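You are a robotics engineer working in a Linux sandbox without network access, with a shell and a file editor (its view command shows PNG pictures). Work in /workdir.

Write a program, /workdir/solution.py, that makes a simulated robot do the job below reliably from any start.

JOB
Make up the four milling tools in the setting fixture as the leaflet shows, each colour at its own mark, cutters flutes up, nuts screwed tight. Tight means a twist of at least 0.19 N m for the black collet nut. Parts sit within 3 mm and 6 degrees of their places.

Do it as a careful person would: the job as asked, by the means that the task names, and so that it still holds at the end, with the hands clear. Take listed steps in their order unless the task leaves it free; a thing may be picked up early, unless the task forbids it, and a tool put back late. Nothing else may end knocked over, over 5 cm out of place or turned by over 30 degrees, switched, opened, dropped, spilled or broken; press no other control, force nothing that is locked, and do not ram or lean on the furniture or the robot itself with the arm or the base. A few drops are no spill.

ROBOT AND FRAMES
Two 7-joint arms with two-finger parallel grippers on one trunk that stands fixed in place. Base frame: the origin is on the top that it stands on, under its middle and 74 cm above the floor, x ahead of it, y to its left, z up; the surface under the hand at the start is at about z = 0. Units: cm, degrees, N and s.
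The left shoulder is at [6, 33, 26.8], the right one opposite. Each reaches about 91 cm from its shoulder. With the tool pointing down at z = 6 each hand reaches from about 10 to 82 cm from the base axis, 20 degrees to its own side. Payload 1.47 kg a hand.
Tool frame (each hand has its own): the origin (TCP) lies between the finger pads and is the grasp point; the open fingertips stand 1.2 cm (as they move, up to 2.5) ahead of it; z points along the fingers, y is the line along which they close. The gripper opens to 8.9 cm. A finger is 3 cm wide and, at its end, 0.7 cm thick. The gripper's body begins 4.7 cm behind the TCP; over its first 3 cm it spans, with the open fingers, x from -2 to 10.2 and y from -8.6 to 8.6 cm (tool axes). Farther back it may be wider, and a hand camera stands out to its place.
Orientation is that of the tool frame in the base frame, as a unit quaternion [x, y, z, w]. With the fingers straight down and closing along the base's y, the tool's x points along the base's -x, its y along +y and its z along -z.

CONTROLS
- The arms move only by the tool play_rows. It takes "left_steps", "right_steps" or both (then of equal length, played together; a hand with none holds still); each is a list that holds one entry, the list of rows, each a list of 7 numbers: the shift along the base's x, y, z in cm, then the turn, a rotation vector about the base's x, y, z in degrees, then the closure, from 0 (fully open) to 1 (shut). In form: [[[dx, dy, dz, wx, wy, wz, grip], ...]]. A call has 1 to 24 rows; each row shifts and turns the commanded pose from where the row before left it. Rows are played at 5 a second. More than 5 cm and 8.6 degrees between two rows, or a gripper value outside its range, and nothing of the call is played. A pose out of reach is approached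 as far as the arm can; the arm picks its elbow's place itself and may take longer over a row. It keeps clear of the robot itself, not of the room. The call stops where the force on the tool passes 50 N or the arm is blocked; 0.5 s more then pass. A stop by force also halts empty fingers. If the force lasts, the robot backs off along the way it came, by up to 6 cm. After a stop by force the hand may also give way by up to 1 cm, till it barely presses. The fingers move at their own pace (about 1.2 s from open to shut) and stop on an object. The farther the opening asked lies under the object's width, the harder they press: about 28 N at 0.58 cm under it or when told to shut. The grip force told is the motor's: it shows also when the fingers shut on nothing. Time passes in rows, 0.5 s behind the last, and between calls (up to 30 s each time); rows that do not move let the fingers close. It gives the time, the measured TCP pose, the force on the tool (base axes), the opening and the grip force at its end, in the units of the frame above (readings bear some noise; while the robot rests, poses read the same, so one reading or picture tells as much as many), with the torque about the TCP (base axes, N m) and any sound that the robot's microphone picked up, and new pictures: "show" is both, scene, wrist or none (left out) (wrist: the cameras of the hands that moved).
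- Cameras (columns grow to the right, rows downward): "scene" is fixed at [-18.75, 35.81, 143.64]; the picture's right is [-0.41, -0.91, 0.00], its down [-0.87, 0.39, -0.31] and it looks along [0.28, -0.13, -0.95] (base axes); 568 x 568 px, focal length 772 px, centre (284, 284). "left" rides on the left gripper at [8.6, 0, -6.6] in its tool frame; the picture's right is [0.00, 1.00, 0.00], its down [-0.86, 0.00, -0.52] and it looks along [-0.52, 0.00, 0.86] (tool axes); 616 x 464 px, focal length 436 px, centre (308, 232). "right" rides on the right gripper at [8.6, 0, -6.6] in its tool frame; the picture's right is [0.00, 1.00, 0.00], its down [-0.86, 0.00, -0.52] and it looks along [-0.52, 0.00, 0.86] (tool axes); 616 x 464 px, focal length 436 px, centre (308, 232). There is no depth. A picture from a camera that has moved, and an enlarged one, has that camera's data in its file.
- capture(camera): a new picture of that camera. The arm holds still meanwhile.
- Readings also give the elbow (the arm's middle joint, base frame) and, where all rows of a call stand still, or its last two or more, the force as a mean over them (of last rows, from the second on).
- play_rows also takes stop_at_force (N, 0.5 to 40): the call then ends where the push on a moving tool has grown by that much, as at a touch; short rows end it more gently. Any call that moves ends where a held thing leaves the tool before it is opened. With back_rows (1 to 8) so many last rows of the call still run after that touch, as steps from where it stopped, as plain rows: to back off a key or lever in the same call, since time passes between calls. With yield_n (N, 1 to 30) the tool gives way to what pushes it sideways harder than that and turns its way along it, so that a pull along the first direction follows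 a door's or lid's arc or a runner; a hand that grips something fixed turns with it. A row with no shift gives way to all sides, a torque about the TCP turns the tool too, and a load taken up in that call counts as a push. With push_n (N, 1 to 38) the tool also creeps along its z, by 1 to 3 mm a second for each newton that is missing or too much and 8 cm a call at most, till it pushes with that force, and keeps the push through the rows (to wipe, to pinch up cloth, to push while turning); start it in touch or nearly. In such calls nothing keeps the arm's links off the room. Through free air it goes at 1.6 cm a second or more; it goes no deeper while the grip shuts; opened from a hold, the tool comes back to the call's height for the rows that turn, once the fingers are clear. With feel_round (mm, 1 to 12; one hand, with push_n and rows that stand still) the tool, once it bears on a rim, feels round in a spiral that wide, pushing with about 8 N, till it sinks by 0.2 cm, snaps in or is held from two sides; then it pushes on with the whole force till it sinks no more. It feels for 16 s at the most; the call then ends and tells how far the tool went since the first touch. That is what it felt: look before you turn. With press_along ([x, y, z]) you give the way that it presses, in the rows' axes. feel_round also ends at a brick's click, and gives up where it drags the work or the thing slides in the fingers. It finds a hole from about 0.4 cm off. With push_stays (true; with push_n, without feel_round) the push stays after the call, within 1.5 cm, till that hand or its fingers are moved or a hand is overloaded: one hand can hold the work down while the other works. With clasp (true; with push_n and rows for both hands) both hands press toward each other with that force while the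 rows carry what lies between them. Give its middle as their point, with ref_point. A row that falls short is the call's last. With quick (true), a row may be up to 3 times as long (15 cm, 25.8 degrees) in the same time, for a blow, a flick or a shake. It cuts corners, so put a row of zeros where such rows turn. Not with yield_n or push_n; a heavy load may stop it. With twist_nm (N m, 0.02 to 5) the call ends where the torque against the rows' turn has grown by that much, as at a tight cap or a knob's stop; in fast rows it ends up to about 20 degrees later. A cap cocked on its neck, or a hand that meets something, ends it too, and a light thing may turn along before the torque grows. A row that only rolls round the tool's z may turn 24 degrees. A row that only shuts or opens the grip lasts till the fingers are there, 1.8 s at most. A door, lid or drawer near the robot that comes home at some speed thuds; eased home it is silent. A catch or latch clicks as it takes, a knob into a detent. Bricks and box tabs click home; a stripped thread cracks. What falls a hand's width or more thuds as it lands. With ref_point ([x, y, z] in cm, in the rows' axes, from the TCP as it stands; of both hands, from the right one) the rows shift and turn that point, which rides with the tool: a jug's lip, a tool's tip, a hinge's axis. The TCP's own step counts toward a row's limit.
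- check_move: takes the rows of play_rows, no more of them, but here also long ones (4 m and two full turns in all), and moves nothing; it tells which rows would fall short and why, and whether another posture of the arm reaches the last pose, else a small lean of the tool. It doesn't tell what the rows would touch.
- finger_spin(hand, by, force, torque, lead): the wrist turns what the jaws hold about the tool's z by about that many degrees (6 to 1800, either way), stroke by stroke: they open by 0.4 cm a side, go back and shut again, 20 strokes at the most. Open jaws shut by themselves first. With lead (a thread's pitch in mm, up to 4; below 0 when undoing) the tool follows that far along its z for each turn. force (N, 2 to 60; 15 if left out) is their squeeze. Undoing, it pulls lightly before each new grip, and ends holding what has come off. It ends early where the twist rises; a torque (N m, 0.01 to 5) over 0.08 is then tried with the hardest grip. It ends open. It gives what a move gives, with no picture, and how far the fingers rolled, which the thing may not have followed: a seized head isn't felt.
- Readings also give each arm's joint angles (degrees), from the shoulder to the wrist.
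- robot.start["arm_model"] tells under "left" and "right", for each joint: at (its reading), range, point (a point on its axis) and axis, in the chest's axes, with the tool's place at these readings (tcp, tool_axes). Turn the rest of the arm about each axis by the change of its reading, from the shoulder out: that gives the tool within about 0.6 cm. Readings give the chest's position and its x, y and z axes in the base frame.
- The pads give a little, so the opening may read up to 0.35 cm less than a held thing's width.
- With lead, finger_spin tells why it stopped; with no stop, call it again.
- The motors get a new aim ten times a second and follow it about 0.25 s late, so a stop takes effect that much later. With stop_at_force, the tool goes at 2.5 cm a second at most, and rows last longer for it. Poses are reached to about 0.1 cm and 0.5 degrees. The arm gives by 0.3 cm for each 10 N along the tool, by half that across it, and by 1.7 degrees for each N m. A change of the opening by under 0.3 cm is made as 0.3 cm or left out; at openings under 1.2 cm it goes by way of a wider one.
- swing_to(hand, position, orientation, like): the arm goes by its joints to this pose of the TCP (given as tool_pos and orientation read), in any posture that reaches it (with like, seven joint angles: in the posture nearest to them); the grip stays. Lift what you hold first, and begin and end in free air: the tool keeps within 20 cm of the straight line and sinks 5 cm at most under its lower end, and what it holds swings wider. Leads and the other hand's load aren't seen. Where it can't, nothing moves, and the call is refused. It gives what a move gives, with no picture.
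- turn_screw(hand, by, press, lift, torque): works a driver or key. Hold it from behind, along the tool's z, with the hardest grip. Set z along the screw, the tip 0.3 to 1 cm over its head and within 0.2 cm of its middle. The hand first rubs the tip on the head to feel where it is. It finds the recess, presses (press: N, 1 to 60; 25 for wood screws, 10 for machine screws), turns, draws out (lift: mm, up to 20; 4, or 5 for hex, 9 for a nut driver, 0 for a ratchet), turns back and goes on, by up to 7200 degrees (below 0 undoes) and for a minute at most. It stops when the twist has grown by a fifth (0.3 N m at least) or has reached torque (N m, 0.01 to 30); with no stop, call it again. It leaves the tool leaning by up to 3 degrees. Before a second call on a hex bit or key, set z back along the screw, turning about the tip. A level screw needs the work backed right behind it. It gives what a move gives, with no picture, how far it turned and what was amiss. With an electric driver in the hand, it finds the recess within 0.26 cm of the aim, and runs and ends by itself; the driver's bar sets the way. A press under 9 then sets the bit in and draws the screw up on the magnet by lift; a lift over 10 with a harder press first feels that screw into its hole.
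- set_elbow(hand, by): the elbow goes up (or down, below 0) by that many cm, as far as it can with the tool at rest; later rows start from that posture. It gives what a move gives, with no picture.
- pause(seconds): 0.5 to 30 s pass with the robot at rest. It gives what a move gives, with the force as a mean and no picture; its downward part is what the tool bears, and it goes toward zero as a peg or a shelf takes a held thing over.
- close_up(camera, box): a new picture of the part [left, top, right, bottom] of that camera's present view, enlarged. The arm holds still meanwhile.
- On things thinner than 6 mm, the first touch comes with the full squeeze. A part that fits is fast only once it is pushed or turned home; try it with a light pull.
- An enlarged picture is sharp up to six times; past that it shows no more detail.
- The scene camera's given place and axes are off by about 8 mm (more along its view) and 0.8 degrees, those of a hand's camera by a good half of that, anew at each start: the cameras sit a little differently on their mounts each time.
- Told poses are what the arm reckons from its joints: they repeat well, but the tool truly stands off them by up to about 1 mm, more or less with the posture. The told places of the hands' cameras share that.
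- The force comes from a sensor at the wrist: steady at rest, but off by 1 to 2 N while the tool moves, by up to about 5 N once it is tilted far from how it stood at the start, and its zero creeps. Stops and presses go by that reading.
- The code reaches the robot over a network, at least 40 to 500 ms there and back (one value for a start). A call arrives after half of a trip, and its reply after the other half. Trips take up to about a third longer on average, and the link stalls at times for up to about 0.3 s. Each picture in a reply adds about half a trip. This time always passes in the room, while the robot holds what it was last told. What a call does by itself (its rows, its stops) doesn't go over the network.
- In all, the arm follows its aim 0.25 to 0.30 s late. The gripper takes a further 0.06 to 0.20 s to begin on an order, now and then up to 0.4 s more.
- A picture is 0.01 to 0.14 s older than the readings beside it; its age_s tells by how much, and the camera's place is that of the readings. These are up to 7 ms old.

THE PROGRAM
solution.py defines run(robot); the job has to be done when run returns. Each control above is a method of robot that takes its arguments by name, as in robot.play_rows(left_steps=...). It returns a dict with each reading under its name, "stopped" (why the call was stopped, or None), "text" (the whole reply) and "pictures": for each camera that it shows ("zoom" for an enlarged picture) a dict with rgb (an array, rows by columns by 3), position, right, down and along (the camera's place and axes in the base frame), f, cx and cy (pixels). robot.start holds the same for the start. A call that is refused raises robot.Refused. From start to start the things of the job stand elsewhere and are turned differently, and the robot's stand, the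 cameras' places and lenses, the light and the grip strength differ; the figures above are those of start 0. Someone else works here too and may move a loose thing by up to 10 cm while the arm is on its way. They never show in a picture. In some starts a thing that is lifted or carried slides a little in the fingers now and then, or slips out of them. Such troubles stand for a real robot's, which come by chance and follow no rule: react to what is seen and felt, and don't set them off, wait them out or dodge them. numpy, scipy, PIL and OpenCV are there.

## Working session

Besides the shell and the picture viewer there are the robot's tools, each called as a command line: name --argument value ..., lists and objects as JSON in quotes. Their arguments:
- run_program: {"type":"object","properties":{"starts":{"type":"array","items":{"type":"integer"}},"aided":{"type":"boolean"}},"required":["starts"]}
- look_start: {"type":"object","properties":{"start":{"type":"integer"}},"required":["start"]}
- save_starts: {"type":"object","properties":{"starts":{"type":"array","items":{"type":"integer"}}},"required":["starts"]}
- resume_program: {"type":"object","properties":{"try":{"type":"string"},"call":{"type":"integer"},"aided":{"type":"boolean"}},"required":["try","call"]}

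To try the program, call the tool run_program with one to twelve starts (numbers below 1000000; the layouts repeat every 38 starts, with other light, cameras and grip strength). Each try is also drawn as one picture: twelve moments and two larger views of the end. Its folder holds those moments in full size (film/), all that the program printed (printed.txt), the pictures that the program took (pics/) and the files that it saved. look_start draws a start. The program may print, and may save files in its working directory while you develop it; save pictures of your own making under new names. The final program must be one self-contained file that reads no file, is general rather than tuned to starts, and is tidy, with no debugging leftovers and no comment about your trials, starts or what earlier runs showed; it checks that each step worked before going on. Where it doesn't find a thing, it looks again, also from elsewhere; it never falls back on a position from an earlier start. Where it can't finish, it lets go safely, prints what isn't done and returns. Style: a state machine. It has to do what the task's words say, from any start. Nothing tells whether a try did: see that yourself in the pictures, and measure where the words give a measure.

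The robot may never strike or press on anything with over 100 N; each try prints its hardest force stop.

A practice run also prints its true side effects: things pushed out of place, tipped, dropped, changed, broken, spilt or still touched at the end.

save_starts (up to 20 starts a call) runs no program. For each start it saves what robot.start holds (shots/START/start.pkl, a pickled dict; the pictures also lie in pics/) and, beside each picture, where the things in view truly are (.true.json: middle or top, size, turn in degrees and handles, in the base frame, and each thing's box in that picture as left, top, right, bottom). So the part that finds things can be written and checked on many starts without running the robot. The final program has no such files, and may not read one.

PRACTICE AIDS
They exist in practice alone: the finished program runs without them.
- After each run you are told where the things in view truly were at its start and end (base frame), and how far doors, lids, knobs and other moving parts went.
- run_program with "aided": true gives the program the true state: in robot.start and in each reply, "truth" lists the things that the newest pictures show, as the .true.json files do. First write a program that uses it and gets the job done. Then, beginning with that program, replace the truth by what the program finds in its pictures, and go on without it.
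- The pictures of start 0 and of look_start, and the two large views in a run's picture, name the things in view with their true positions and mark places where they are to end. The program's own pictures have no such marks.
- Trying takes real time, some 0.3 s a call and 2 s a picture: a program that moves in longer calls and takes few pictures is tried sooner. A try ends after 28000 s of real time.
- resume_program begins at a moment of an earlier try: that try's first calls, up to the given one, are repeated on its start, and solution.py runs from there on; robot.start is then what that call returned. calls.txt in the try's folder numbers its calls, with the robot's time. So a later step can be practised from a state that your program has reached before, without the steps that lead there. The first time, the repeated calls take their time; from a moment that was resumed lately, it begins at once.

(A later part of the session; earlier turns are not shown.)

```bash
cd /workdir; cat src/10_head.py src/20_parts.py src/30_vision.py
```

```text
"""Makes up four milling tools in the setting fixture, in the leaflet's order:
holders, collets, cutters, nuts.

Every part is a body of revolution that is found by fitting its outline to the
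pictures of the hand cameras; those are first calibrated on the fixture.
Units are cm, degrees, N and N m; poses are in the base frame unless noted.
"""
from collections import Counter
from contextlib import suppress
from copy import copy
from dataclasses import dataclass, replace
from enum import Enum, auto
from functools import cache, cached_property
from itertools import combinations, product

import cv2
import numpy as np
from scipy.optimize import least_squares
from scipy.spatial.transform import Rotation

UP = np.array([0.0, 0.0, 1.0])


class Trouble(Exception):
    """A step did not work as it should."""


class PartLost(Trouble):
    """The part is not where it was believed to be."""


# ---------------------------------------------------------------- geometry

def wrap(angle, period=360.0):
    return (angle + period / 2) % period - period / 2


def unit(v):
    return v / np.maximum(np.linalg.norm(v, axis=-1, keepdims=True), 1e-9)


def heading(v):
    return np.degrees(np.arctan2(v[1], v[0]))


def direction(angle):
    a = np.radians(angle)
    return np.stack([np.cos(a), np.sin(a), np.zeros_like(a)], axis=-1)


def angle_between(a, b):
    return np.degrees(np.arctan2(np.linalg.norm(np.cross(a, b)), a @ b))


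def flat_distance(a, b):
    return np.hypot(a[0] - b[0], a[1] - b[1])


def turn(vector):
    """The matrix of a rotation vector."""
    return cv2.Rodrigues(np.radians(np.asarray(vector, float)))[0]


def turn_vector(matrix):
    return Rotation.from_matrix(matrix).as_rotvec(degrees=True)


def turn_onto(a, b):
    """The least rotation that takes direction a to direction b."""
    return turn(unit(np.cross(a, b)) * angle_between(a, b))


def tool_axes(yaw, pitch=0.0, bank=0.0):
    """Fingers down with the camera's side toward yaw; pitch swings the fingertips to that side and bank across it."""
    return turn([0, 0, yaw]) @ turn([180 + bank, 0, 0]) @ turn([0, pitch, 0])


def attitude(axes):
    """Yaw, pitch and bank of a tool."""
    yaw, bank = wrap(heading(axes[:, 1]) + 90), angle_between(axes[:, 1], UP) - 90
    fingers = tool_axes(yaw, 0.0, bank).T @ axes[:, 2]
    return yaw, np.degrees(np.arctan2(fingers[0], fingers[2])), bank


def box_points(xs, ys, zs, spacing=np.inf):
    """A grid of points that fills a box; by default only its corners."""
    ticks = [np.linspace(a, b, 2 + int(abs(b - a) / spacing)) for a, b in (xs, ys, zs)]
    return np.array(list(product(*ticks)))


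@dataclass(frozen=True, eq=False)
class Pose:
    """The place and the axes of a tool frame."""
    position: np.ndarray
    axes: np.ndarray

    def raised(self, by):
        return Pose(self.position + by * UP, self.axes)

    def no_lower_than(self, z):
        return self.raised(max(z - self.position[2], 0))

    def moved(self, shift=0.0, rotation=np.eye(3), pivot=np.zeros(3)):
        return Pose(rotation @ (self.position - pivot) + pivot + shift, rotation @ self.axes)

    def to_base(self, part):
        return part.moved(self.position, self.axes)

    def to_tool(self, part):
        return part.moved(-self.position, self.axes.T, self.position)


# ---------------------------------------------------------------- the hand

FULL_OPENING = 8.9
PINCH = np.array([0.0, 0.0, 1.9])       # about where the pads hold a part
CAMERA_PLACE = np.array([8.63, 0.0, -6.63])
CAMERA_AXES = turn([0, -31.15, 0]) @ turn([0, 0, 90])


def fingertip_lead(opening):
    """How far the fingertips stand ahead of the TCP."""
    return np.interp(opening, [0, 2.5, 4.2, 6.0, 7.5, FULL_OPENING], [2.5, 2.5, 2.4, 2.15, 1.75, 1.2])


def finger_boxes(opening):
    """Pad, finger, joint and link of both fingers as (x, y, z) ranges in the tool frame."""
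    half, tip = opening / 2, fingertip_lead(opening)
    return [((-wide, wide), (side * half, side * (half + thick)), (-4.7, tip - short)) for side in (-1, 1)
            for wide, thick, short in ((1.5, 0.7, 0.0), (0.9, 1.4, 1.1), (1.5, 2.0, 3.7), (0.8, 3.5, 4.8))]


def body_boxes(opening):
    """The same for knuckles, gripper body, the box on its back, camera, bracket and wrist."""
    knuckle = np.interp(opening, [0, 3.7, 6.2, FULL_OPENING], [5.3, 6.9, 7.9, 8.6])
    return [((-0.8, 0.8), (-knuckle, knuckle), (-8.5, fingertip_lead(opening) - 6.0)),
            ((-2.3, 2.3), (-5.3, 5.3), (-7.7, -4.7)), ((-3.6, 3.6), (-5.2, 5.2), (-14, -7.7)),
            ((-6, -3), (-1.7, 1.7), (-12.2, -7.9)), ((7.1, 11.3), (-2.3, 2.3), (-10, -6.0)),
            ((3.6, 8), (-0.9, 0.9), (-12.6, -9.2)), ((-4, 4), (-4, 5.4), (-21, -14)), ((-5, 5), (-5, 5), (-29, -21))]


def hand_boxes(opening):
    return finger_boxes(opening) + body_boxes(opening)


def clearances(pose, boxes, obstacles):
    """How far each box of the hand stays from the bench and from the obstacles, each a post up to its point.

    A box and a post are as far apart as their widest gap along a direction that could separate them.
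    """
    boxes = np.array(boxes, float)
    centres, halves = pose.position + boxes.mean(axis=2) @ pose.axes.T, np.ptp(boxes, axis=2) / 2
    low, high = centres.min(axis=0) - 10, centres.max(axis=0) + [10, 10, np.inf]
    near = obstacles[((obstacles > low) & (obstacles < high)).all(axis=1)]
    level = direction(heading(pose.axes) + 90)
    ways = np.vstack([-UP, level, -level, -(pose.axes * np.where(pose.axes[2] < 0, -1, 1)).T])
    reaches = centres @ ways.T + halves @ abs(ways @ pose.axes).T
    gaps = ((ways @ near.T)[:, None] - reaches.T[..., None]).max(axis=0)
    return np.minimum(-reaches[:, 0], gaps.min(axis=1, initial=10.0))


# ---------------------------------------------------------------- the parts

COLOURS = ("red", "yellow", "green", "blue")
KINDS = ("holder", "collet", "cutter", "nut")
SHANK = {"red": 0.6, "yellow": 0.8, "green": 1.0, "blue": 1.2}
SLOT_WIDTH = 1.55
NOTCH_EDGE = ((8.6, 2.0), (8.6, 2.15), (8.6, 2.3), (8.6, 2.42), (7.7, 2.25), (7.64, 2.31), (7.58, 2.37), (7.52, 2.43))


@dataclass(frozen=True)
class Shape:
    """A body of revolution. Heights count from its foot."""
    profile: tuple      # (height, radius) from the foot to the top
    painted: tuple      # the heights between which it bears its colour
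    bores: tuple        # radii of the openings in its foot and in its top
    hold: float         # height at which it is gripped when it stands
    holds: tuple        # and when it has fallen; by the first it can be put in at once
    stored: float       # z of the foot in its stand or block
    rack: float         # z of the top of that stand or block
    seated: float       # z of the foot when it has been put in; a nut then rests on the thread
    entry: float        # z of the top of what it goes into or over
    caught: float       # z of the foot under which it is sure to stay in

    @property
    def length(self):
        return self.profile[-1][0]

    @property
    def radius(self):
        return max(r for _, r in self.profile)

    @cached_property
    def balance(self):
        """The height of its centre of mass."""
        heights = np.linspace(0, self.length, 60)
        return np.average(heights, weights=self.radius_at(heights) ** 2)

    @cached_property
    def width(self):
        return 2 * self.radius_at(self.hold)

    def radius_at(self, height):
        heights, radii = np.array(self.profile).T
        return np.interp(height, heights + np.arange(len(heights)) * 1e-5, radii, left=0, right=0)


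@cache
def shape_of(kind, colour):
    if kind == "holder":
        profile = ((0, 0.4), (0.25, 0.62), (0.75, 0.62), (1.0, 0.45), (1.8, 0.45), (1.8, 0.8), (2.15, 0.8),
                   (2.15, 0.9), (7.0, 1.58), (7.0, 2.5), (7.45, 2.5), (7.8, 2.15), (8.15, 2.5), (8.6, 2.5),
                   (8.6, 1.8), (10.3, 1.8), (10.4, 1.6), (11.85, 1.6), (12.0, 1.5))
        return Shape(profile, (8.6, 10.4), (0.0, 1.35), 9.5, (7.9, 10.6, 5.2), 0.8, 7.8, 0.8, 9.0, 3.6)
    if kind == "nut":
        profile = ((0, 2.0), (0.06, 2.1), (2.25, 2.1), (2.6, 1.82))
        return Shape(profile, (0, 2.6), (1.76, 0.95), 1.3, (1.3,), 0.0, 0.0, 12.15, 18.6, 13.6)
    radius = SHANK[colour] / 2
    if kind == "collet":
        profile = ((0, 0.8), (0.13, 0.95), (2.3, 1.24), (3.25, 1.24), (3.4, 1.1))
        return Shape(profile, (2.3, 3.4), (radius, radius + 0.14), 2.7, (3.3, 1.7), 0.58, 1.8, 10.65, 12.8, 11.8)
    profile = ((0, radius - 0.12), (0.11, radius), (4.0, radius), (5.3, radius), (8.0, radius))
    return Shape(profile, (4.0, 5.3), (0.0, 0.0), 6.0, (6.0, 4.0, 1.5), 0.8, 2.8, 10.6, 14.0, 12.6)


@dataclass(frozen=True, eq=False)
class Part:
    """A part at a pose."""
    kind: str
    colour: str
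    foot: np.ndarray
    axis: np.ndarray
    slot: np.ndarray = None     # points along the drive slots of a holder
    floor: float = 0.0          # z of what it stands in or lies on

    def __str__(self):
        return f"{self.colour} {self.kind}"

    @cached_property
    def shape(self):
        return shape_of(self.kind, self.colour)

    @property
    def middle(self):
        """The middle of the painted stretch."""
        return self.at(np.mean(self.shape.painted))

    @cached_property
    def tilt(self):
        return angle_between(self.axis, UP)

    @property
    def standing(self):
        return self.tilt < 12

    @cached_property
    def cloud(self):
        """Points all over its surface."""
        heights = np.arange(0.8, self.shape.length - 0.5, 1.2)
        return self.rings([*self.shape.profile, *zip(heights, self.shape.radius_at(heights))], 10).reshape(-1, 3)

    def at(self, height):
        return self.foot + np.multiply.outer(height, self.axis)

    def moved(self, shift=0.0, rotation=np.eye(3), pivot=np.zeros(3)):
        slot = None if self.slot is None else rotation @ self.slot
        return replace(self, foot=rotation @ (self.foot - pivot) + pivot + shift, axis=rotation @ self.axis, slot=slot)

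    def across(self, toward):
        """Two axes square to its own, the first on the side of the given point."""
        second = unit(np.cross(self.axis, toward - self.foot + 1e-6))
        return np.cross(second, self.axis), second

    def rings(self, profile, count):
        first, second = self.across(self.foot + [0.6, 0.7, 0.3])
        spokes = direction(np.arange(count) * 360 / count)[:, :2] @ np.array([first, second])
        return np.array([self.at(height) + radius * spokes for height, radius in profile])

    def hides(self, points, eye):
        """For each point, whether this part stands between it and the eye."""
        steps = np.geomspace(0.06, 12, 48)
        way = points[:, None] + unit(eye - points)[:, None] * steps[:, None] - self.foot
        height = way @ self.axis
        radius = np.sqrt(np.maximum((way ** 2).sum(-1) - height ** 2, 0))
        inner = np.minimum(self.shape.radius_at(height - 0.01), self.shape.radius_at(height + 0.01))
        return (radius < inner - 0.012).any(axis=1)

    def outline(self, eye):
        """Points and tangents of the rims and flanks that the eye sees."""
        shape = self.shape
        first, second = self.across(eye)
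        away, above = (eye - self.foot) @ first, (eye - self.foot) @ self.axis
        points, tangents = [], []
        for height, radius in (*shape.profile, *zip((0, shape.length), shape.bores)):
            if radius > 0:
                spokes = direction(np.linspace(0, 360, 20 + int(radius * 20), endpoint=False))[:, :2]
                points.append(self.at(height) + radius * spokes @ np.array([first, second]))
                tangents.append(spokes @ np.array([second, -first]))
        for (h0, r0), (h1, r1) in zip(shape.profile, shape.profile[1:]):
            slope = (r1 - r0) / max(h1 - h0, 1e-6)
            cosine = (r0 + slope * (above - h0)) / max(away, 1e-6)
            if h1 - h0 > 0.6 and abs(cosine) < 0.95:
                heights = np.arange(h0 + 0.15, h1 - 0.1, 0.15)
                for side in (-1, 1):
                    spoke = cosine * first + side * np.sqrt(1 - cosine ** 2) * second
                    points.append(self.at(heights) + np.outer(r0 + slope * (heights - h0), spoke))
                    tangents.append(np.tile(self.axis + slope * spoke, (len(heights), 1)))
        points, tangents = np.vstack(points), np.vstack(tangents)
        seen = ~self.hides(points, eye)
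        if self.kind == "cutter":
            seen &= abs((points - self.foot) @ self.axis - shape.painted[0]) > 0.001    # that rim of the band is blurred
        return points[seen], tangents[seen]


def upright(kind, colour, place, z, floor):
    return Part(kind, colour, np.array([place[0], place[1], z], float), UP, floor=floor)


def on_bench(part):
    return part.moved(-part.cloud[:, 2].min() * UP)


# ---------------------------------------------------------------- pictures

# The middle and the spread of each paint's hue, and its least saturation.
PAINTS = {"red": (-2, 18, 0.38), "yellow": (48, 14, 0.45), "green": (113, 53, 0.17), "blue": (245, 45, 0.18)}


class Camera:
    """What is learnt about a hand camera: its offset on the mount and its colour cast."""

    def __init__(self):
        self.mount = np.zeros(6)
        self.gains = np.ones(3, np.float32)


class View:
    """A picture of a hand camera together with the pose of that hand."""

    def __init__(self, picture, camera, tcp, opening):
        self.rgb, self.camera, self.opening = picture["rgb"], camera, opening
        self.focal, self.centre = picture["f"], np.array([picture["cx"], picture["cy"]])
        told = np.column_stack([picture[key] for key in ("right", "down", "along")])
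        self.pose = Pose(tcp, Rotation.from_matrix(told).as_matrix() @ CAMERA_AXES.T)
        self.size = np.array(self.rgb.shape[1::-1])
        self.refresh()

    def refresh(self):
        """Takes over the camera's present calibration."""
        self.remount(self.camera.mount)
        self._masks = {}

    def remount(self, mount):
        self.eye = self.pose.position + self.pose.axes @ (CAMERA_PLACE + mount[:3])
        self.axes = self.pose.axes @ turn(mount[3:]) @ CAMERA_AXES

    def project(self, points):
        local = (points - self.eye) @ self.axes
        return self.centre + self.focal * local[..., :2] / np.maximum(local[..., 2:], 0.5)

    def project_edge(self, points, tangents):
        """Pixels and normals in the picture."""
        pixels = self.project(points)
        return pixels, unit(self.project(points + 0.01 * tangents) - pixels)[..., ::-1] * [1, -1]

    def ray(self, pixel):
        return self.axes @ np.append((pixel - self.centre) / self.focal, 1.0)

    def on_level(self, pixel, z):
        ray = self.ray(pixel)
        return self.eye + ray * (z - self.eye[2]) / min(ray[2], -0.05)

    def scale_at(self, point):
        """Pixels to the cm."""
        return self.focal / max((point - self.eye) @ self.axes[:, 2], 0.5)
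< truncated lines 376-463 >
...- paint[:, :-12]) / 2
        agrees = (side[:, None] == 0) | (rise * side[:, None] >= 0.5) | (reach <= 3)
        peak = (slope[:, 1:-1] >= slope[:, :-2]) & (slope[:, 1:-1] > slope[:, 2:]) & (slope[:, 1:-1] > 4)
        merit = slope[:, 1:-1] * peak * agrees[:, 1:-1] * np.exp(-(offsets[7:-7] / reach) ** 2)
        best, each = merit.argmax(axis=1) + 1, np.arange(len(points))
        before, top, after = (slope[each, best + step] for step in (-1, 0, 1))
        found = offsets[6:-6][best] + 0.25 * (before - after) / np.minimum(before - 2 * top + after, -1e-6)
        in_sight = pick(view.mask("free"), pixels) > 0
        used = in_sight & (merit.max(axis=1) > 0) & ((side != 0) | (reach <= 3))
        self.view, self.expected = view, in_sight.sum()
        self.points, self.normals = points[used], normals[used]
        self.pixels = (pixels + found[:, None] * normals)[used]

    def misses(self, points):
        """How many pixels the given places of the model's points lie off their edges."""
        return ((self.view.project(points) - self.pixels) * self.normals).sum(axis=1)


def solve(misses, start, spread, tolerance):
    """Robust least squares in pixels; each unknown is drawn toward 0 by its spread."""
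    def residuals(x):
        miss = misses(x)
        return np.concatenate([np.sign(miss) * tolerance * np.sqrt(np.log1p((miss / tolerance) ** 2)), x / spread])
    return least_squares(residuals, start, x_scale=spread, max_nfev=12).x


def climb(score, start, steps, halvings):
    """Pattern search for the highest score."""
    best, steps = np.array(start, float), np.diag(np.array(steps, float))
    top = score(best)
    for _ in range(halvings):
        for _ in range(12):
            trials = [best + sign * step for step in steps for sign in (-1, 1)]
            scores = [score(trial) for trial in trials]
            if max(scores) <= top:
                break
            best, top = trials[int(np.argmax(scores))], max(scores)
        steps = steps / 2
    return best, top


# ---------------------------------------------------------------- finding parts

PRESENT = 0.33          # the least likeness of a part that is there


def draw_paint(view, part):
    """The part's paint as the view should show it."""
    shape, canvas, pieces = part.shape, view.blank(), []
    rings = part.rings(shape.profile + ((shape.length, shape.bores[1]),), 28)
    eye_height = (view.eye - part.foot) @ part.axis
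    for i, ((h0, _), (h1, _)) in enumerate(zip(shape.profile, shape.profile[1:])):
        if h1 > h0:
            painted = shape.painted[0] <= h0 and h1 <= shape.painted[1]
            pieces.append((abs(np.clip(eye_height, h0, h1) - eye_height), rings[i:i + 2], painted))
    if eye_height > shape.length and part.kind == "collet":
        pieces.append((0.0, rings[-1], False))
    for _, points, painted in sorted(pieces, key=lambda piece: -piece[0]):
        view.fill(canvas, points, int(painted))
    return canvas


def overlap(view, part, reach):
    """The best agreement (0 to 1) of drawn and seen paint within reach cm, and the part shifted there.

    The agreement is None where the view does not show enough of that place.
    """
    scale = view.scale_at(part.middle)
    slack = int(min(reach * scale, 220)) + 1
    pixel = view.project(part.middle)
    if scale > 120 or (pixel < -slack).any() or (pixel > view.size + slack).any():
        return None, part
    drawn = draw_paint(view, part)
    area = int(drawn.sum())
    if area < 12:
        return None, part
    rim = int(0.35 * scale) + 2
    left, top, width, height = cv2.boundingRect(drawn)

    def cut(image, margin):
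        padded = cv2.copyMakeBorder(image, *[margin] * 4, cv2.BORDER_CONSTANT)
        return padded[top:top + height + 2 * margin, left:left + width + 2 * margin].astype(np.float32)

    template = cut(drawn, rim)
    surround = cv2.dilate(template, cv2.getStructuringElement(cv2.MORPH_ELLIPSE, (2 * rim + 1,) * 2))
    seen, free = cut(view.mask(part.colour), rim + slack), cut(view.mask("free"), rim + slack)
    both, shown, near = (cv2.matchTemplate(image, kernel, cv2.TM_CCORR)
                         for image, kernel in ((seen, template), (free, template), (seen, surround)))
    enough = shown > 0.7 * area
    if not enough.any():
        return None, part
    agreement = enough * both / np.maximum((shown + area) / 2 + near - both, 1)
    row, column = np.unravel_index(agreement.argmax(), agreement.shape)
    place = view.on_level(pixel + [column - slack, row - slack], part.middle[2])
    return float(agreement[row, column]), part.moved(place - part.middle)


def bare_outline(view, part, others):
    """The part's outline, less what the others hide and what lies under its floor."""
    points, tangents = part.outline(view.eye)
    seen = points[:, 2] > part.floor - 0.1
    for other in others:
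        seen &= ~other.hides(points, view.eye)
    seen[0] = True
    return points[seen], tangents[seen]


def part_edges(view, part, reach, others):
    return Edges(view, *bare_outline(view, part, others), draw_paint(view, part), view.mask(part.colour), reach)


def likeness(view, part, motions=np.zeros((1, 6)), others=()):
    """For each motion of the part, how well edges and paint in the view follow its outline (up to 1)."""
    points, tangents = bare_outline(view, part, others)
    pixels, normals = view.project_edge(points, tangents)
    drawn, seen = draw_paint(view, part), view.mask(part.colour)
    side = pick(drawn, pixels + 1.6 * normals) - pick(drawn, pixels - 1.6 * normals)
    turns = Rotation.from_rotvec(-motions[:, 3:], degrees=True).as_matrix()
    pixels, normals = view.project_edge((points - part.middle) @ turns + part.middle + motions[:, None, :3], tangents @ turns)
    free, grain, (cosine, sine) = pick(view.mask("free"), pixels), sample(view.grain, pixels), normals.transpose(2, 0, 1)
    edge = grain[..., 0] * (cosine ** 2 - sine ** 2) + grain[..., 1] * 2 * sine * cosine
    paint = (pick(seen, pixels + 2.5 * normals) - pick(seen, pixels - 2.5 * normals)) * side
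    edge = (edge * free).sum(axis=1) / np.maximum(free.sum(axis=1), len(side) / 2)
    paint = (paint * free).sum(axis=1) / np.maximum(free @ abs(side), 1 + abs(side).sum() / 2)
    return 0.6 * edge + 0.4 * paint


def best_motion(views, part, motions, others=()):
    """The likeness and the part after that one of the motions which suits the views best.

    A motion is a shift and a rotation vector about the part's middle.
    """
    scores = np.sqrt(np.mean([np.maximum(likeness(view, part, motions, others), 0) ** 2 for view in views], axis=0))
    best = motions[scores.argmax()]
    return scores.max(), part.moved(best[:3], turn(best[3:]), part.middle)


def level_shifts(reach, spacing=0.1):
    return np.pad(box_points((-reach, reach), (-reach, reach), (0, 0), spacing)[::2], ((0, 0), (0, 3)))


def sightings(views, kind, colour):
    """Points where lines of sight to that paint meet, as (number of views, point), the surest first."""
    rays = [unit(np.reshape([view.ray(pixel) for pixel in seeds(view, kind, colour)], (-1, 3))) for view in views]
    heights, slack, found = np.arange(-0.8, 17, 0.15), 0.3 + 0.4 * shape_of(kind, colour).radius, []
    for view, own in zip(views, rays):
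        for ray in own:
            points = view.eye + np.outer((heights - view.eye[2]) / min(ray[2], -0.05), ray)
            support = -abs(heights - 1.2) / 80
            for other, its in zip(views, rays):
                gaps = np.linalg.norm(np.cross((points - other.eye)[:, None], its), axis=2)
                support += np.exp(-(gaps.min(axis=1, initial=99) / slack) ** 2)
            found.append((support.max(), points[support.argmax()]))
    return sorted(found, key=lambda pair: -pair[0])


def best_pose(views, rivals, freedom=np.ones(6), basis=np.eye(3)):
    """Refines rival poses of a part and gives the best with its likeness.

    freedom tells how freely it shifts along and turns about the axes of basis.
    """
    scatter = ((np.random.default_rng(0).normal(size=(120, 6)) * freedom).reshape(-1, 3) @ basis.T).reshape(-1, 6)
    scatter[0] = 0
    shift = 0.1 + 0.15 * rivals[0].shape.width / 2
    for spreads, keep in (([(shift, 0), (0, 8)], 12), ([(shift, 0), (0, 6), (shift / 2, 2)], 4), ([(shift / 2, 4), (0.05, 2)], 4)):
        for spread in spreads:
            scored = [best_motion(views, part, scatter * np.repeat(spread, 3)) for part in rivals]
            rivals = [part for _, part in sorted(scored, key=lambda pair: -pair[0])]
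        rivals = rivals[:keep]
    fitted = [fit_part(views, part, np.repeat((0.3, 5), 3) * freedom, basis) for part in rivals]
    return max((best_motion(views, part, scatter[:1]) for part in fitted), key=lambda pair: pair[0])


def find_pose(views, kind, colour, point):
    """The pose of a part that lies anyhow, with its paint near the point."""
    middle = np.mean(shape_of(kind, colour).painted)
    axes = [turn(tilt * direction(yaw)) @ UP for tilt, count in ((0, 1), (28, 6), (56, 12), (85, 20), (115, 12), (180, 1))
            for yaw in np.arange(count) * 360 / count]
    return best_pose(views, [Part(kind, colour, point + lift * UP - middle * axis, axis)
                             for axis in axes for lift in ((-0.8, 0.0, 0.8, 1.6) if abs(axis[2]) > 0.99 else (0.0,))])[1]


def find_held(views, held, hold):
    """The part in the fingers of the first view's hand, where it may have slid or swung about the height hold."""
    pose = views[0].pose
    part = pose.to_base(held)
    rivals = [part.moved(-slide * UP, turn(swing * pose.axes[:, 1]), part.at(hold))
              for swing in range(-96, 97, 12) for slide in (0.0, 0.7)]
    alike, found = best_pose(views, rivals, np.array([1, 0.1, 1, 0.1, 1, 0.1]), pose.axes)
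    print(" held", part, np.round([likeness(v, part)[0] for v in views], 2), np.round([likeness(v, found)[0] for v in views], 2), (pose.to_tool(found).foot - held.foot).round(2), round(angle_between(part.axis, found.axis), 1), found.at(found.shape.length / 2).round(2), round(found.tilt, 1))  # DEV
    return pose.to_tool(found) if alike > PRESENT else held


def fit_part(views, part, spread, basis=np.eye(3), others=(), reaches=(3, 2, 1.5)):
    """Lays the part's outline on the edges in the views.

    spread tells how far it may shift along and turn about the axes of basis. The others may hide some of it.
    """
    def motion(x):
        return basis @ x[:3], turn(basis @ x[3:]), part.middle

    def carry(points, x):
        shift, rotation, pivot = motion(x)
        return (points - pivot) @ rotation.T + pivot + shift

    x = np.zeros(6)
    for reach in reaches:
        shift, rotation, pivot = motion(x)
        edges = [part_edges(view, part.moved(*motion(x)), reach, others) for view in views]
        homes = [(e.points - pivot - shift) @ rotation + pivot for e in edges]
        x = solve(lambda x: np.concatenate([e.misses(carry(home, x)) for e, home in zip(edges, homes)]),
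                  x, np.array(spread, float), reach / 3)
    return part.moved(*motion(x))


def evidence(views, part, reach=0.5):
    """How strongly the views together speak for the part, and its mean place in those that show it."""
    results = [(agreement, moved) for agreement, moved in (overlap(view, part, reach) for view in views)
               if agreement is not None]
    good = [moved.foot for agreement, moved in results if agreement > 0.3]
    if good:
        part = part.moved(np.median(good, axis=0) - part.foot)
    return sum(max(agreement - 0.25, -0.08) for agreement, _ in results), part


def seeds(view, kind, colour):
    """Pixels at which the view might show such a part."""
    if kind != "nut":
        widest = 1.4 + 2.2 * shape_of(kind, colour).radius
        return [centre for centre, area in view.blobs(colour) if area ** 0.5 < widest * view.scale_at(view.on_level(centre, 9.0))]
    depth = cv2.distanceTransform(cv2.morphologyEx(view.mask("black"), cv2.MORPH_CLOSE, np.ones((9, 9))), cv2.DIST_L2, 5)
    peaks = ((depth == cv2.dilate(depth, np.ones((25, 25)))) & (depth > 5)).astype(np.uint8)
    centres = cv2.connectedComponentsWithStats(peaks)[3][1:] + 0.5
    return [centre for centre in centres
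            if 0.6 < pick(depth, centre) / view.scale_at(view.on_level(centre, 1.5)) < 3.2]


def find_stored(views, kind, colour, allowed):
    """Upright parts of that kind and colour at their storage height, as (evidence, part), the surest first."""
    shape, guesses, found = shape_of(kind, colour), [], []
    for view in views:
        for pixel in seeds(view, kind, colour):
            place = view.on_level(pixel, shape.stored + np.mean(shape.painted))
            if allowed(place):
                agreement, guess = overlap(view, upright(kind, colour, place, shape.stored, shape.rack), shape.radius)
                if agreement is not None and agreement > (0.6 if kind == "nut" else 0.3):
                    guesses.append((agreement, guess))
    for _, guess in distinct(guesses, 0.5)[:14]:
        found.append(evidence(views, guess))
    return distinct(found, 3.0)


def distinct(scored, apart):
    """Of (score, part) pairs that stand close together, only the best."""
    kept = []
    for score, part in sorted(scored, key=lambda pair: -pair[0]):
        if all(flat_distance(part.middle, other.middle) > apart for _, other in kept):
            kept.append((score, part))
    return kept


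def find_slot(views, holder):
    """The holder with the direction of its drive slots, from the edges of the notches in its flange."""
    basis = np.array(holder.across(views[-1].eye))
    along, aside = (direction(np.arange(360.0) + start)[:, None, :2] @ basis for start in (0, 90))
    heights, radii = np.array(NOTCH_EDGE).T
    total, count = np.zeros((2, 360)), np.zeros((2, 360))
    for view in views:
        image, scale = view.smooth(), view.scale_at(holder.middle)
        for i, side in enumerate((-aside, aside)):
            wall = holder.at(heights) + along * np.sqrt(radii ** 2 - SLOT_WIDTH ** 2 / 4)[:, None] + side * SLOT_WIDTH / 2
            hidden = holder.hides(wall.reshape(-1, 3) + 0.03 * holder.axis, view.eye).reshape(360, -1)
            weight = scale * ~hidden * view.read("free", wall)
            notch, flange = (sample(image, view.project(wall + way * side * (0.03 + 1.2 / scale))) for way in (-1, 1))
            step = (flange - notch) / (flange + notch + 20)
            contrast = np.clip(step[..., 2], -0.25, 0.25) + np.minimum(np.linalg.norm(step, axis=2) / 1.7, 0.25)
            total[i] += (contrast * weight).sum(axis=1)
            count[i] += weight.sum(axis=1)
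    total, count = total[:, :180] + total[:, 180:], count[:, :180] + count[:, 180:]
    walls = total / np.maximum(count, 0.5 * count.max() + 1e-6)
    walls = sum(np.roll(walls, shift, axis=1) * (3 - abs(shift)) for shift in range(-2, 3))
    return replace(holder, slot=along[(walls.min(axis=0) + walls.mean(axis=0)).argmax(), 0])
```

```bash
cd /workdir; cat src/40_bench.py src/50_stock.py
```

```text
# ---------------------------------------------------------------- fixture and leaflet

PLATE_TOP, STATION_PITCH, HOLE_RADIUS = 7.8, 9.0, 1.64
PLATE = ((-5.0, 4.0), (-18.5, 18.5))
MARK = ((-4.78, -3.02), (-2.98, 2.98))
SHEET_WIDTH, SHEET_RUN, SHEET_HEIGHT, LEAFLET_DEPTH = 42.0, 18.4, 26.3, 19.3


@dataclass(frozen=True, eq=False)
class Frame:
    """A place and a heading on the bench."""
    origin: np.ndarray
    yaw: float

    def to_base(self, points):
        return np.asarray(points, float) @ turn([0, 0, self.yaw]).T + self.origin

    def to_local(self, points):
        return (np.asarray(points, float) - self.origin) @ turn([0, 0, self.yaw])

    def changed(self, x):
        return replace(self, origin=self.origin + x[:3], yaw=self.yaw + x[3])


def rectangle(xs, ys, z):
    """Points and tangents along the sides of a level rectangle."""
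    sides = [([x, y, z], [0, 1, 0]) for x in xs for y in np.arange(ys[0] + 0.3, ys[1] - 0.2, 0.6)]
    sides += [([x, y, z], [1, 0, 0]) for y in ys for x in np.arange(xs[0] + 0.25, xs[1] - 0.2, 0.3)]
    return np.array(sides, float).transpose(1, 0, 2)


def slab(xs, ys):
    """Points all over a level rectangle, closest along its sides."""
    return np.vstack([rectangle(xs, ys, 0.0)[0], box_points(xs, ys, (0, 0), 1.8)[::2]])


class Fixture(Frame):
    """Its origin is amid the four holes on the plate; y runs from blue to red, x away from the marks."""

    @staticmethod
    def offset(colour):
        return np.array([0.0, (1.5 - COLOURS.index(colour)) * STATION_PITCH, 0.0])

    @classmethod
    def mark_offset(cls, colour):
        return cls.offset(colour) + [np.mean(MARK[0]), 0, 0]

    def hole(self, colour):
        return self.to_base(self.offset(colour))

    def edges(self, view, reach, parts=()):
        """The edges of plate, holes and marks in a view, where no part hides them."""
        spokes = direction(np.concatenate([np.arange(-48, 49, 6.0), np.arange(132, 229, 6.0)]))
        rims = [np.array([self.offset(c) + HOLE_RADIUS * spokes, np.cross(UP, spokes)]) for c in COLOURS]
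        groups = {"pale": np.concatenate([rectangle(*PLATE, 0.0), *rims], axis=1)}
        for colour in COLOURS:
            groups[colour] = rectangle(*MARK, 0.04)
            groups[colour][0] += self.offset(colour)
        found = []
        for name, (points, tangents) in groups.items():
            points, drawn = self.to_base(points), view.blank()
            if name in COLOURS:
                view.fill(drawn, points, 1)
            seen = view.read("free", points) > 0
            for part in parts:
                seen &= ~part.hides(points, view.eye)
            if seen.any():
                tangents = tangents[seen] @ turn([0, 0, self.yaw]).T
                found.append(Edges(view, points[seen], tangents, drawn, view.mask(name), reach))
        return found


def find_marks(view):
    """The fixture and the pixels of its marks, if the view shows two or more of them whole."""
    marks = []
    for colour in COLOURS:
        mask = cv2.morphologyEx(view.mask(colour), cv2.MORPH_CLOSE, np.ones((7, 7)))
        for contour in cv2.findContours(mask, cv2.RETR_EXTERNAL, cv2.CHAIN_APPROX_SIMPLE)[0]:
            if cv2.contourArea(contour) > 100:
                flat = np.array([view.on_level(p + 0.5, PLATE_TOP)[:2] for p in cv2.convexHull(contour)[:, 0]])
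                centre, sides, _ = cv2.minAreaRect(flat.astype(np.float32))
                if abs(max(sides) - 5.9) < 0.55 and abs(min(sides) - 1.7) < 0.45:
                    marks.append((colour, np.append(centre, PLATE_TOP)))
    best = None, {}
    for (colour_a, a), (colour_b, b) in combinations(marks, 2):
        if colour_a != colour_b:
            yaw = heading(a - b) - 90
            fixture = Fixture(a - turn([0, 0, yaw]) @ Fixture.mark_offset(colour_a), yaw)
            fitting = {colour: view.project(place) for colour, place in marks
                       if flat_distance(place, fixture.to_base(Fixture.mark_offset(colour))) < 1.3}
            if len(fitting) > max(len(best[1]), 1):
                best = fixture, fitting
    return best


def calibrate(camera, views, fixture):
    """Fits the camera's mount and the fixture's pose to views of the empty fixture.

    Gives the fixture as this arm reckons it, and the share of its edges that fit.
    """
    spread = np.array([0.6, 0.6, 0.6, 0.7, 0.7, 0.7, 3.0, 3.0, 0.001, 5.0])
    fixture = replace(fixture, origin=np.append(fixture.origin[:2], PLATE_TOP))

    def placed(x):
        for view in views:
            view.remount(x[:6])
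        return fixture.changed(x[6:])

    def mark_misses(x):
        guess = placed(x)
        return np.ravel([view.project(guess.to_base(Fixture.mark_offset(colour))) - pixel
                         for view, colour, pixel in marks])

    def edge_misses(x):
        guess = placed(x)
        return np.concatenate([e.misses(guess.to_base(local)) for e, local in edges])

    marks = [(view, colour, pixel) for view in views for colour, pixel in find_marks(view)[1].items()]
    x = solve(mark_misses, np.zeros(10), spread, 12.0)
    for reach in (10, 6, 3, 3, 2, 1.5):
        guess = placed(x)
        edges = [(e, guess.to_local(e.points)) for view in views for e in guess.edges(view, reach)]
        x = solve(edge_misses, x, spread, reach / 3)
    share = (abs(edge_misses(x)) < 1.0).sum() / max(sum(e.expected for e, _ in edges), 200)
    camera.mount, fixture = x[:6], placed(x)
    camera.gains = plate_balance(views, fixture)
    for view in views:
        view.refresh()
    return fixture, share


def plate_balance(views, fixture):
    """The colour gains that make the bare plate grey."""
    spots = fixture.to_base(box_points((2.2, 3.3), (-17, 17), (0, 0), 1.0))
    colours = np.vstack([sample(view.rgb, view.project(spots)[None])[0][view.read("free", spots) > 0] for view in views])
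    colours = colours[(colours.max(axis=1) < 235) & (colours.min(axis=1) > 40)].astype(np.float32)
    if len(colours) < 20:
        return np.ones(3, np.float32)
    return np.clip(np.median(colours.mean(axis=1, keepdims=True) / colours, axis=0), 0.85, 1.15)


def find_leaflet(views, fixture):
    """The leaflet, which faces the fixture from behind: origin amid its front edge, x toward its back."""
    slope = unit(np.array([SHEET_RUN, 0, SHEET_HEIGHT]))
    half, length = SHEET_WIDTH / 2, np.hypot(SHEET_RUN, SHEET_HEIGHT)
    border = [(np.array([0, y, 0]), slope) for y in np.linspace(2 - half, half - 2, 16)]
    border += [(slope * up + [0, side * half, 0], np.array([0, -side, 0]))
               for side in (-1, 1) for up in np.linspace(2, length - 2, 9)]
    border, inward = np.array(border).transpose(1, 0, 2)

    def contrast(origins, yaw, gap):
        total = 0.0
        inner, outer = (origins[:, None] + Frame(np.zeros(3), yaw).to_base(border + way * gap * inward) for way in (1, -1))
        for view in views:
            total += (view.read("pale", inner) * (view.read("free", outer) - view.read("pale", outer))
                      - 0.5 * view.read("brown", inner)).sum(axis=1)
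        return total / len(border)

    places = fixture.to_base([(x, y, -PLATE_TOP) for x in np.arange(3, 36, 1.5) for y in np.arange(-24, 25, 2.0)])
    scores = {yaw: contrast(places, yaw, 1.6) for yaw in fixture.yaw + np.arange(-24, 25, 4.0)}
    yaw = max(scores, key=lambda key: scores[key].max())
    x = np.append(places[scores[yaw].argmax()][:2], yaw)
    for gap in (1.0, 0.4):
        x, score = climb(lambda x: contrast(np.array([[x[0], x[1], 0]]), x[2], gap)[0], x, (gap, gap, 2 * gap), 2)
    return Frame(np.array([x[0], x[1], 0.0]), x[2]), score


# ---------------------------------------------------------------- what stands on the bench

ARM_BASES = np.array([[6.0, 33.0, 0.0], [6.0, -33.0, 0.0]])
POLE = np.zeros(3)
SURE = {"holder": 0.35, "collet": 0.35, "cutter": 0.15, "nut": 0.45}
RACK_MARGIN = {"holder": 4.0, "collet": 2.5, "cutter": 2.5}


def circle(centre, radius, z):
    count = int(4 * radius) + 6
    return np.array([centre[0], centre[1], z]) + radius * direction(np.arange(count) * 360 / count)


def rack_top(parts):
    """Points over the stand or block that holds these parts."""
    feet = np.array([part.foot[:2] for part in parts], np.float32)
    apart = np.linalg.norm(feet[:, None] - feet, axis=2)
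    centre, sides, yaw = cv2.minAreaRect(feet[apart[apart.sum(axis=1).argmin()] < 14])
    x, y = np.array(sides) / 2 + RACK_MARGIN[parts[0].kind]
    return Frame(np.append(centre, parts[0].shape.rack), yaw).to_base(slab((-x, x), (-y, y)))


class Bench:
    """What is believed to stand where."""

    def __init__(self):
        self.fixture = self.leaflet = None
        self.loose = []     # parts that wait for their turn
        self.fitted = {}    # (kind, station's colour) -> part
        self.racks = []     # clouds of points for the stand and the blocks

    def feet(self):
        return [circle(base, 6.5, 2.0) for base in ARM_BASES] + [circle(POLE, 5.2, 4.0)]

    def plate(self):
        return [self.fixture.to_base(slab(*PLATE))] if self.fixture else []

    def sheet(self, berth=0.0):
        if not self.leaflet:
            return []
        half = SHEET_WIDTH / 2 + berth
        points = box_points((-berth, LEAFLET_DEPTH + berth), (-half, half), (0, 0), 1.8)[::2]
        points[:, 2] = np.minimum((points[:, 0] + berth) / SHEET_RUN, 1) * SHEET_HEIGHT
        return [self.leaflet.to_base(points)]

    def parts(self):
        return [*self.loose, *self.fitted.values()]

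    def obstacles(self, but=(), berth=0.0):
        parts = [part.cloud for part in self.parts() if part not in but]
        return np.vstack(self.feet() + self.plate() + self.sheet(berth) + self.racks + parts)

    def stack(self, colour):
        return [self.fitted[kind, colour] for kind in KINDS if (kind, colour) in self.fitted]

    def open_ground(self, place):
        """Whether a loose part could be there."""
        if not (-12 < place[0] < 80 and abs(place[1]) < 88) or flat_distance(place, POLE) < 5.5:
            return False
        x, y, _ = self.leaflet.to_local(place)
        under_leaflet = 1 < x < SHEET_RUN and abs(y) < SHEET_WIDTH / 2 - 1
        return not under_leaflet and all(flat_distance(place, base) > 6.5 for base in ARM_BASES)

    def open_spots(self, but):
        """A few places round the fixture that are farthest from everything, each with that distance."""
        places = self.fixture.to_base(box_points((-18, 15), (-44, 44), (-PLATE_TOP, -PLATE_TOP), 3.0)[::2])
        obstacles, spots = self.obstacles(but).T, []
        rooms = np.array([flat_distance(obstacles, place).min() for place in places])
        for i in np.argsort(-rooms):
            if all(flat_distance(places[i], place) > 11 for place, _ in spots):
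                spots.append((places[i], rooms[i]))
        return spots[:6]

    def take_stock(self, views, kind):
        """Finds the parts of a kind that stand ready."""
        bodies = self.feet() + self.plate() + self.sheet() + [part.cloud for part in self.loose]
        views, parts = [view.without(bodies) for view in views], []
        for colour, count in [("black", len(COLOURS))] if kind == "nut" else [(colour, 1) for colour in COLOURS]:
            parts += [part for score, part in find_stored(views, kind, colour, self.open_ground)[:count] if score > SURE[kind]]
        self.loose += [find_slot(views, part) if kind == "holder" else part for part in parts]
        if parts and kind in RACK_MARGIN:
            self.racks.append(rack_top(parts))

    def unexplained(self, views):
        """The views without the leaflet, the marks and the paint of the known parts."""
        marks = self.fixture.to_base(box_points((PLATE[0][0], MARK[0][1] + 0.2), PLATE[1], (0, 0)))
        return [view.without([marks, *self.sheet(), *self.feet()], self.parts()) for view in views]

    def traces(self, views, kind, colour):
        """Where the views show signs of such a part that is not accounted for, as (strength, point)."""
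        views = self.unexplained(views)
        if kind == "nut":
            views = [view.without(self.plate() + [part.cloud for part in self.fitted.values()]) for view in views]
        return [(support, point) for support, point in sightings(views, kind, colour)
                if support > 1.4 and self.open_ground(point)
                and (kind != "nut" or evidence(views, upright(kind, colour, point, point[2] - 1.3, 0.0), 1.0)[0] > SURE[kind])]

    def add_if_shown(self, views, part):
        """Adds the part if the views bear it out and it is no other one; tells whether it did."""
        scores = sorted((likeness(view, part)[0] for view in views), reverse=True)
        print(" examine", part, part.at(part.shape.length / 2).round(2), round(part.tilt), np.round(scores, 2))  # DEV
        shown = scores[1] > 0.5 and scores[(len(views) - 1) // 2] > 0.3 and part.cloud[:, 2].min() > -0.5
        if shown and all(np.linalg.norm(part.middle - other.middle) > 0.8 for other in self.parts()):
            self.add(find_slot(views, part) if part.kind == "holder" and part.standing else part)
            return True
        return False

    def add(self, part):
        """Takes note of a part that has been found, and of what it stands in or lies on."""
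        points, pinch = self.obstacles(but=self.loose), part.at(part.shape.holds[0])
        under = points[(flat_distance(points.T, pinch) < 1.7) & (points[:, 2] < pinch[2] - 0.2)]
        floor = under[:, 2].max(initial=0.0)
        if part.standing and abs(part.foot[2] - part.shape.stored) < 0.25:
            floor = max(floor, part.shape.rack)
        self.loose.append(replace(part, floor=floor))

    def way_out(self, part):
        """The shift that brings a part out from under the plate."""
        x, y, z = self.fixture.to_local(part.cloud).T
        (front, back), (_, end) = PLATE
        if not ((x > front - 0.2) & (x < back + 0.2) & (abs(y) < end)).any() or z.max() > 0:
            return np.zeros(3)
        return direction(self.fixture.yaw) * min(front - 0.5 - x.max(), back + 0.5 - x.min(), key=abs)

    def forget(self, part):
        self.loose = [other for other in self.loose if other is not part]
```

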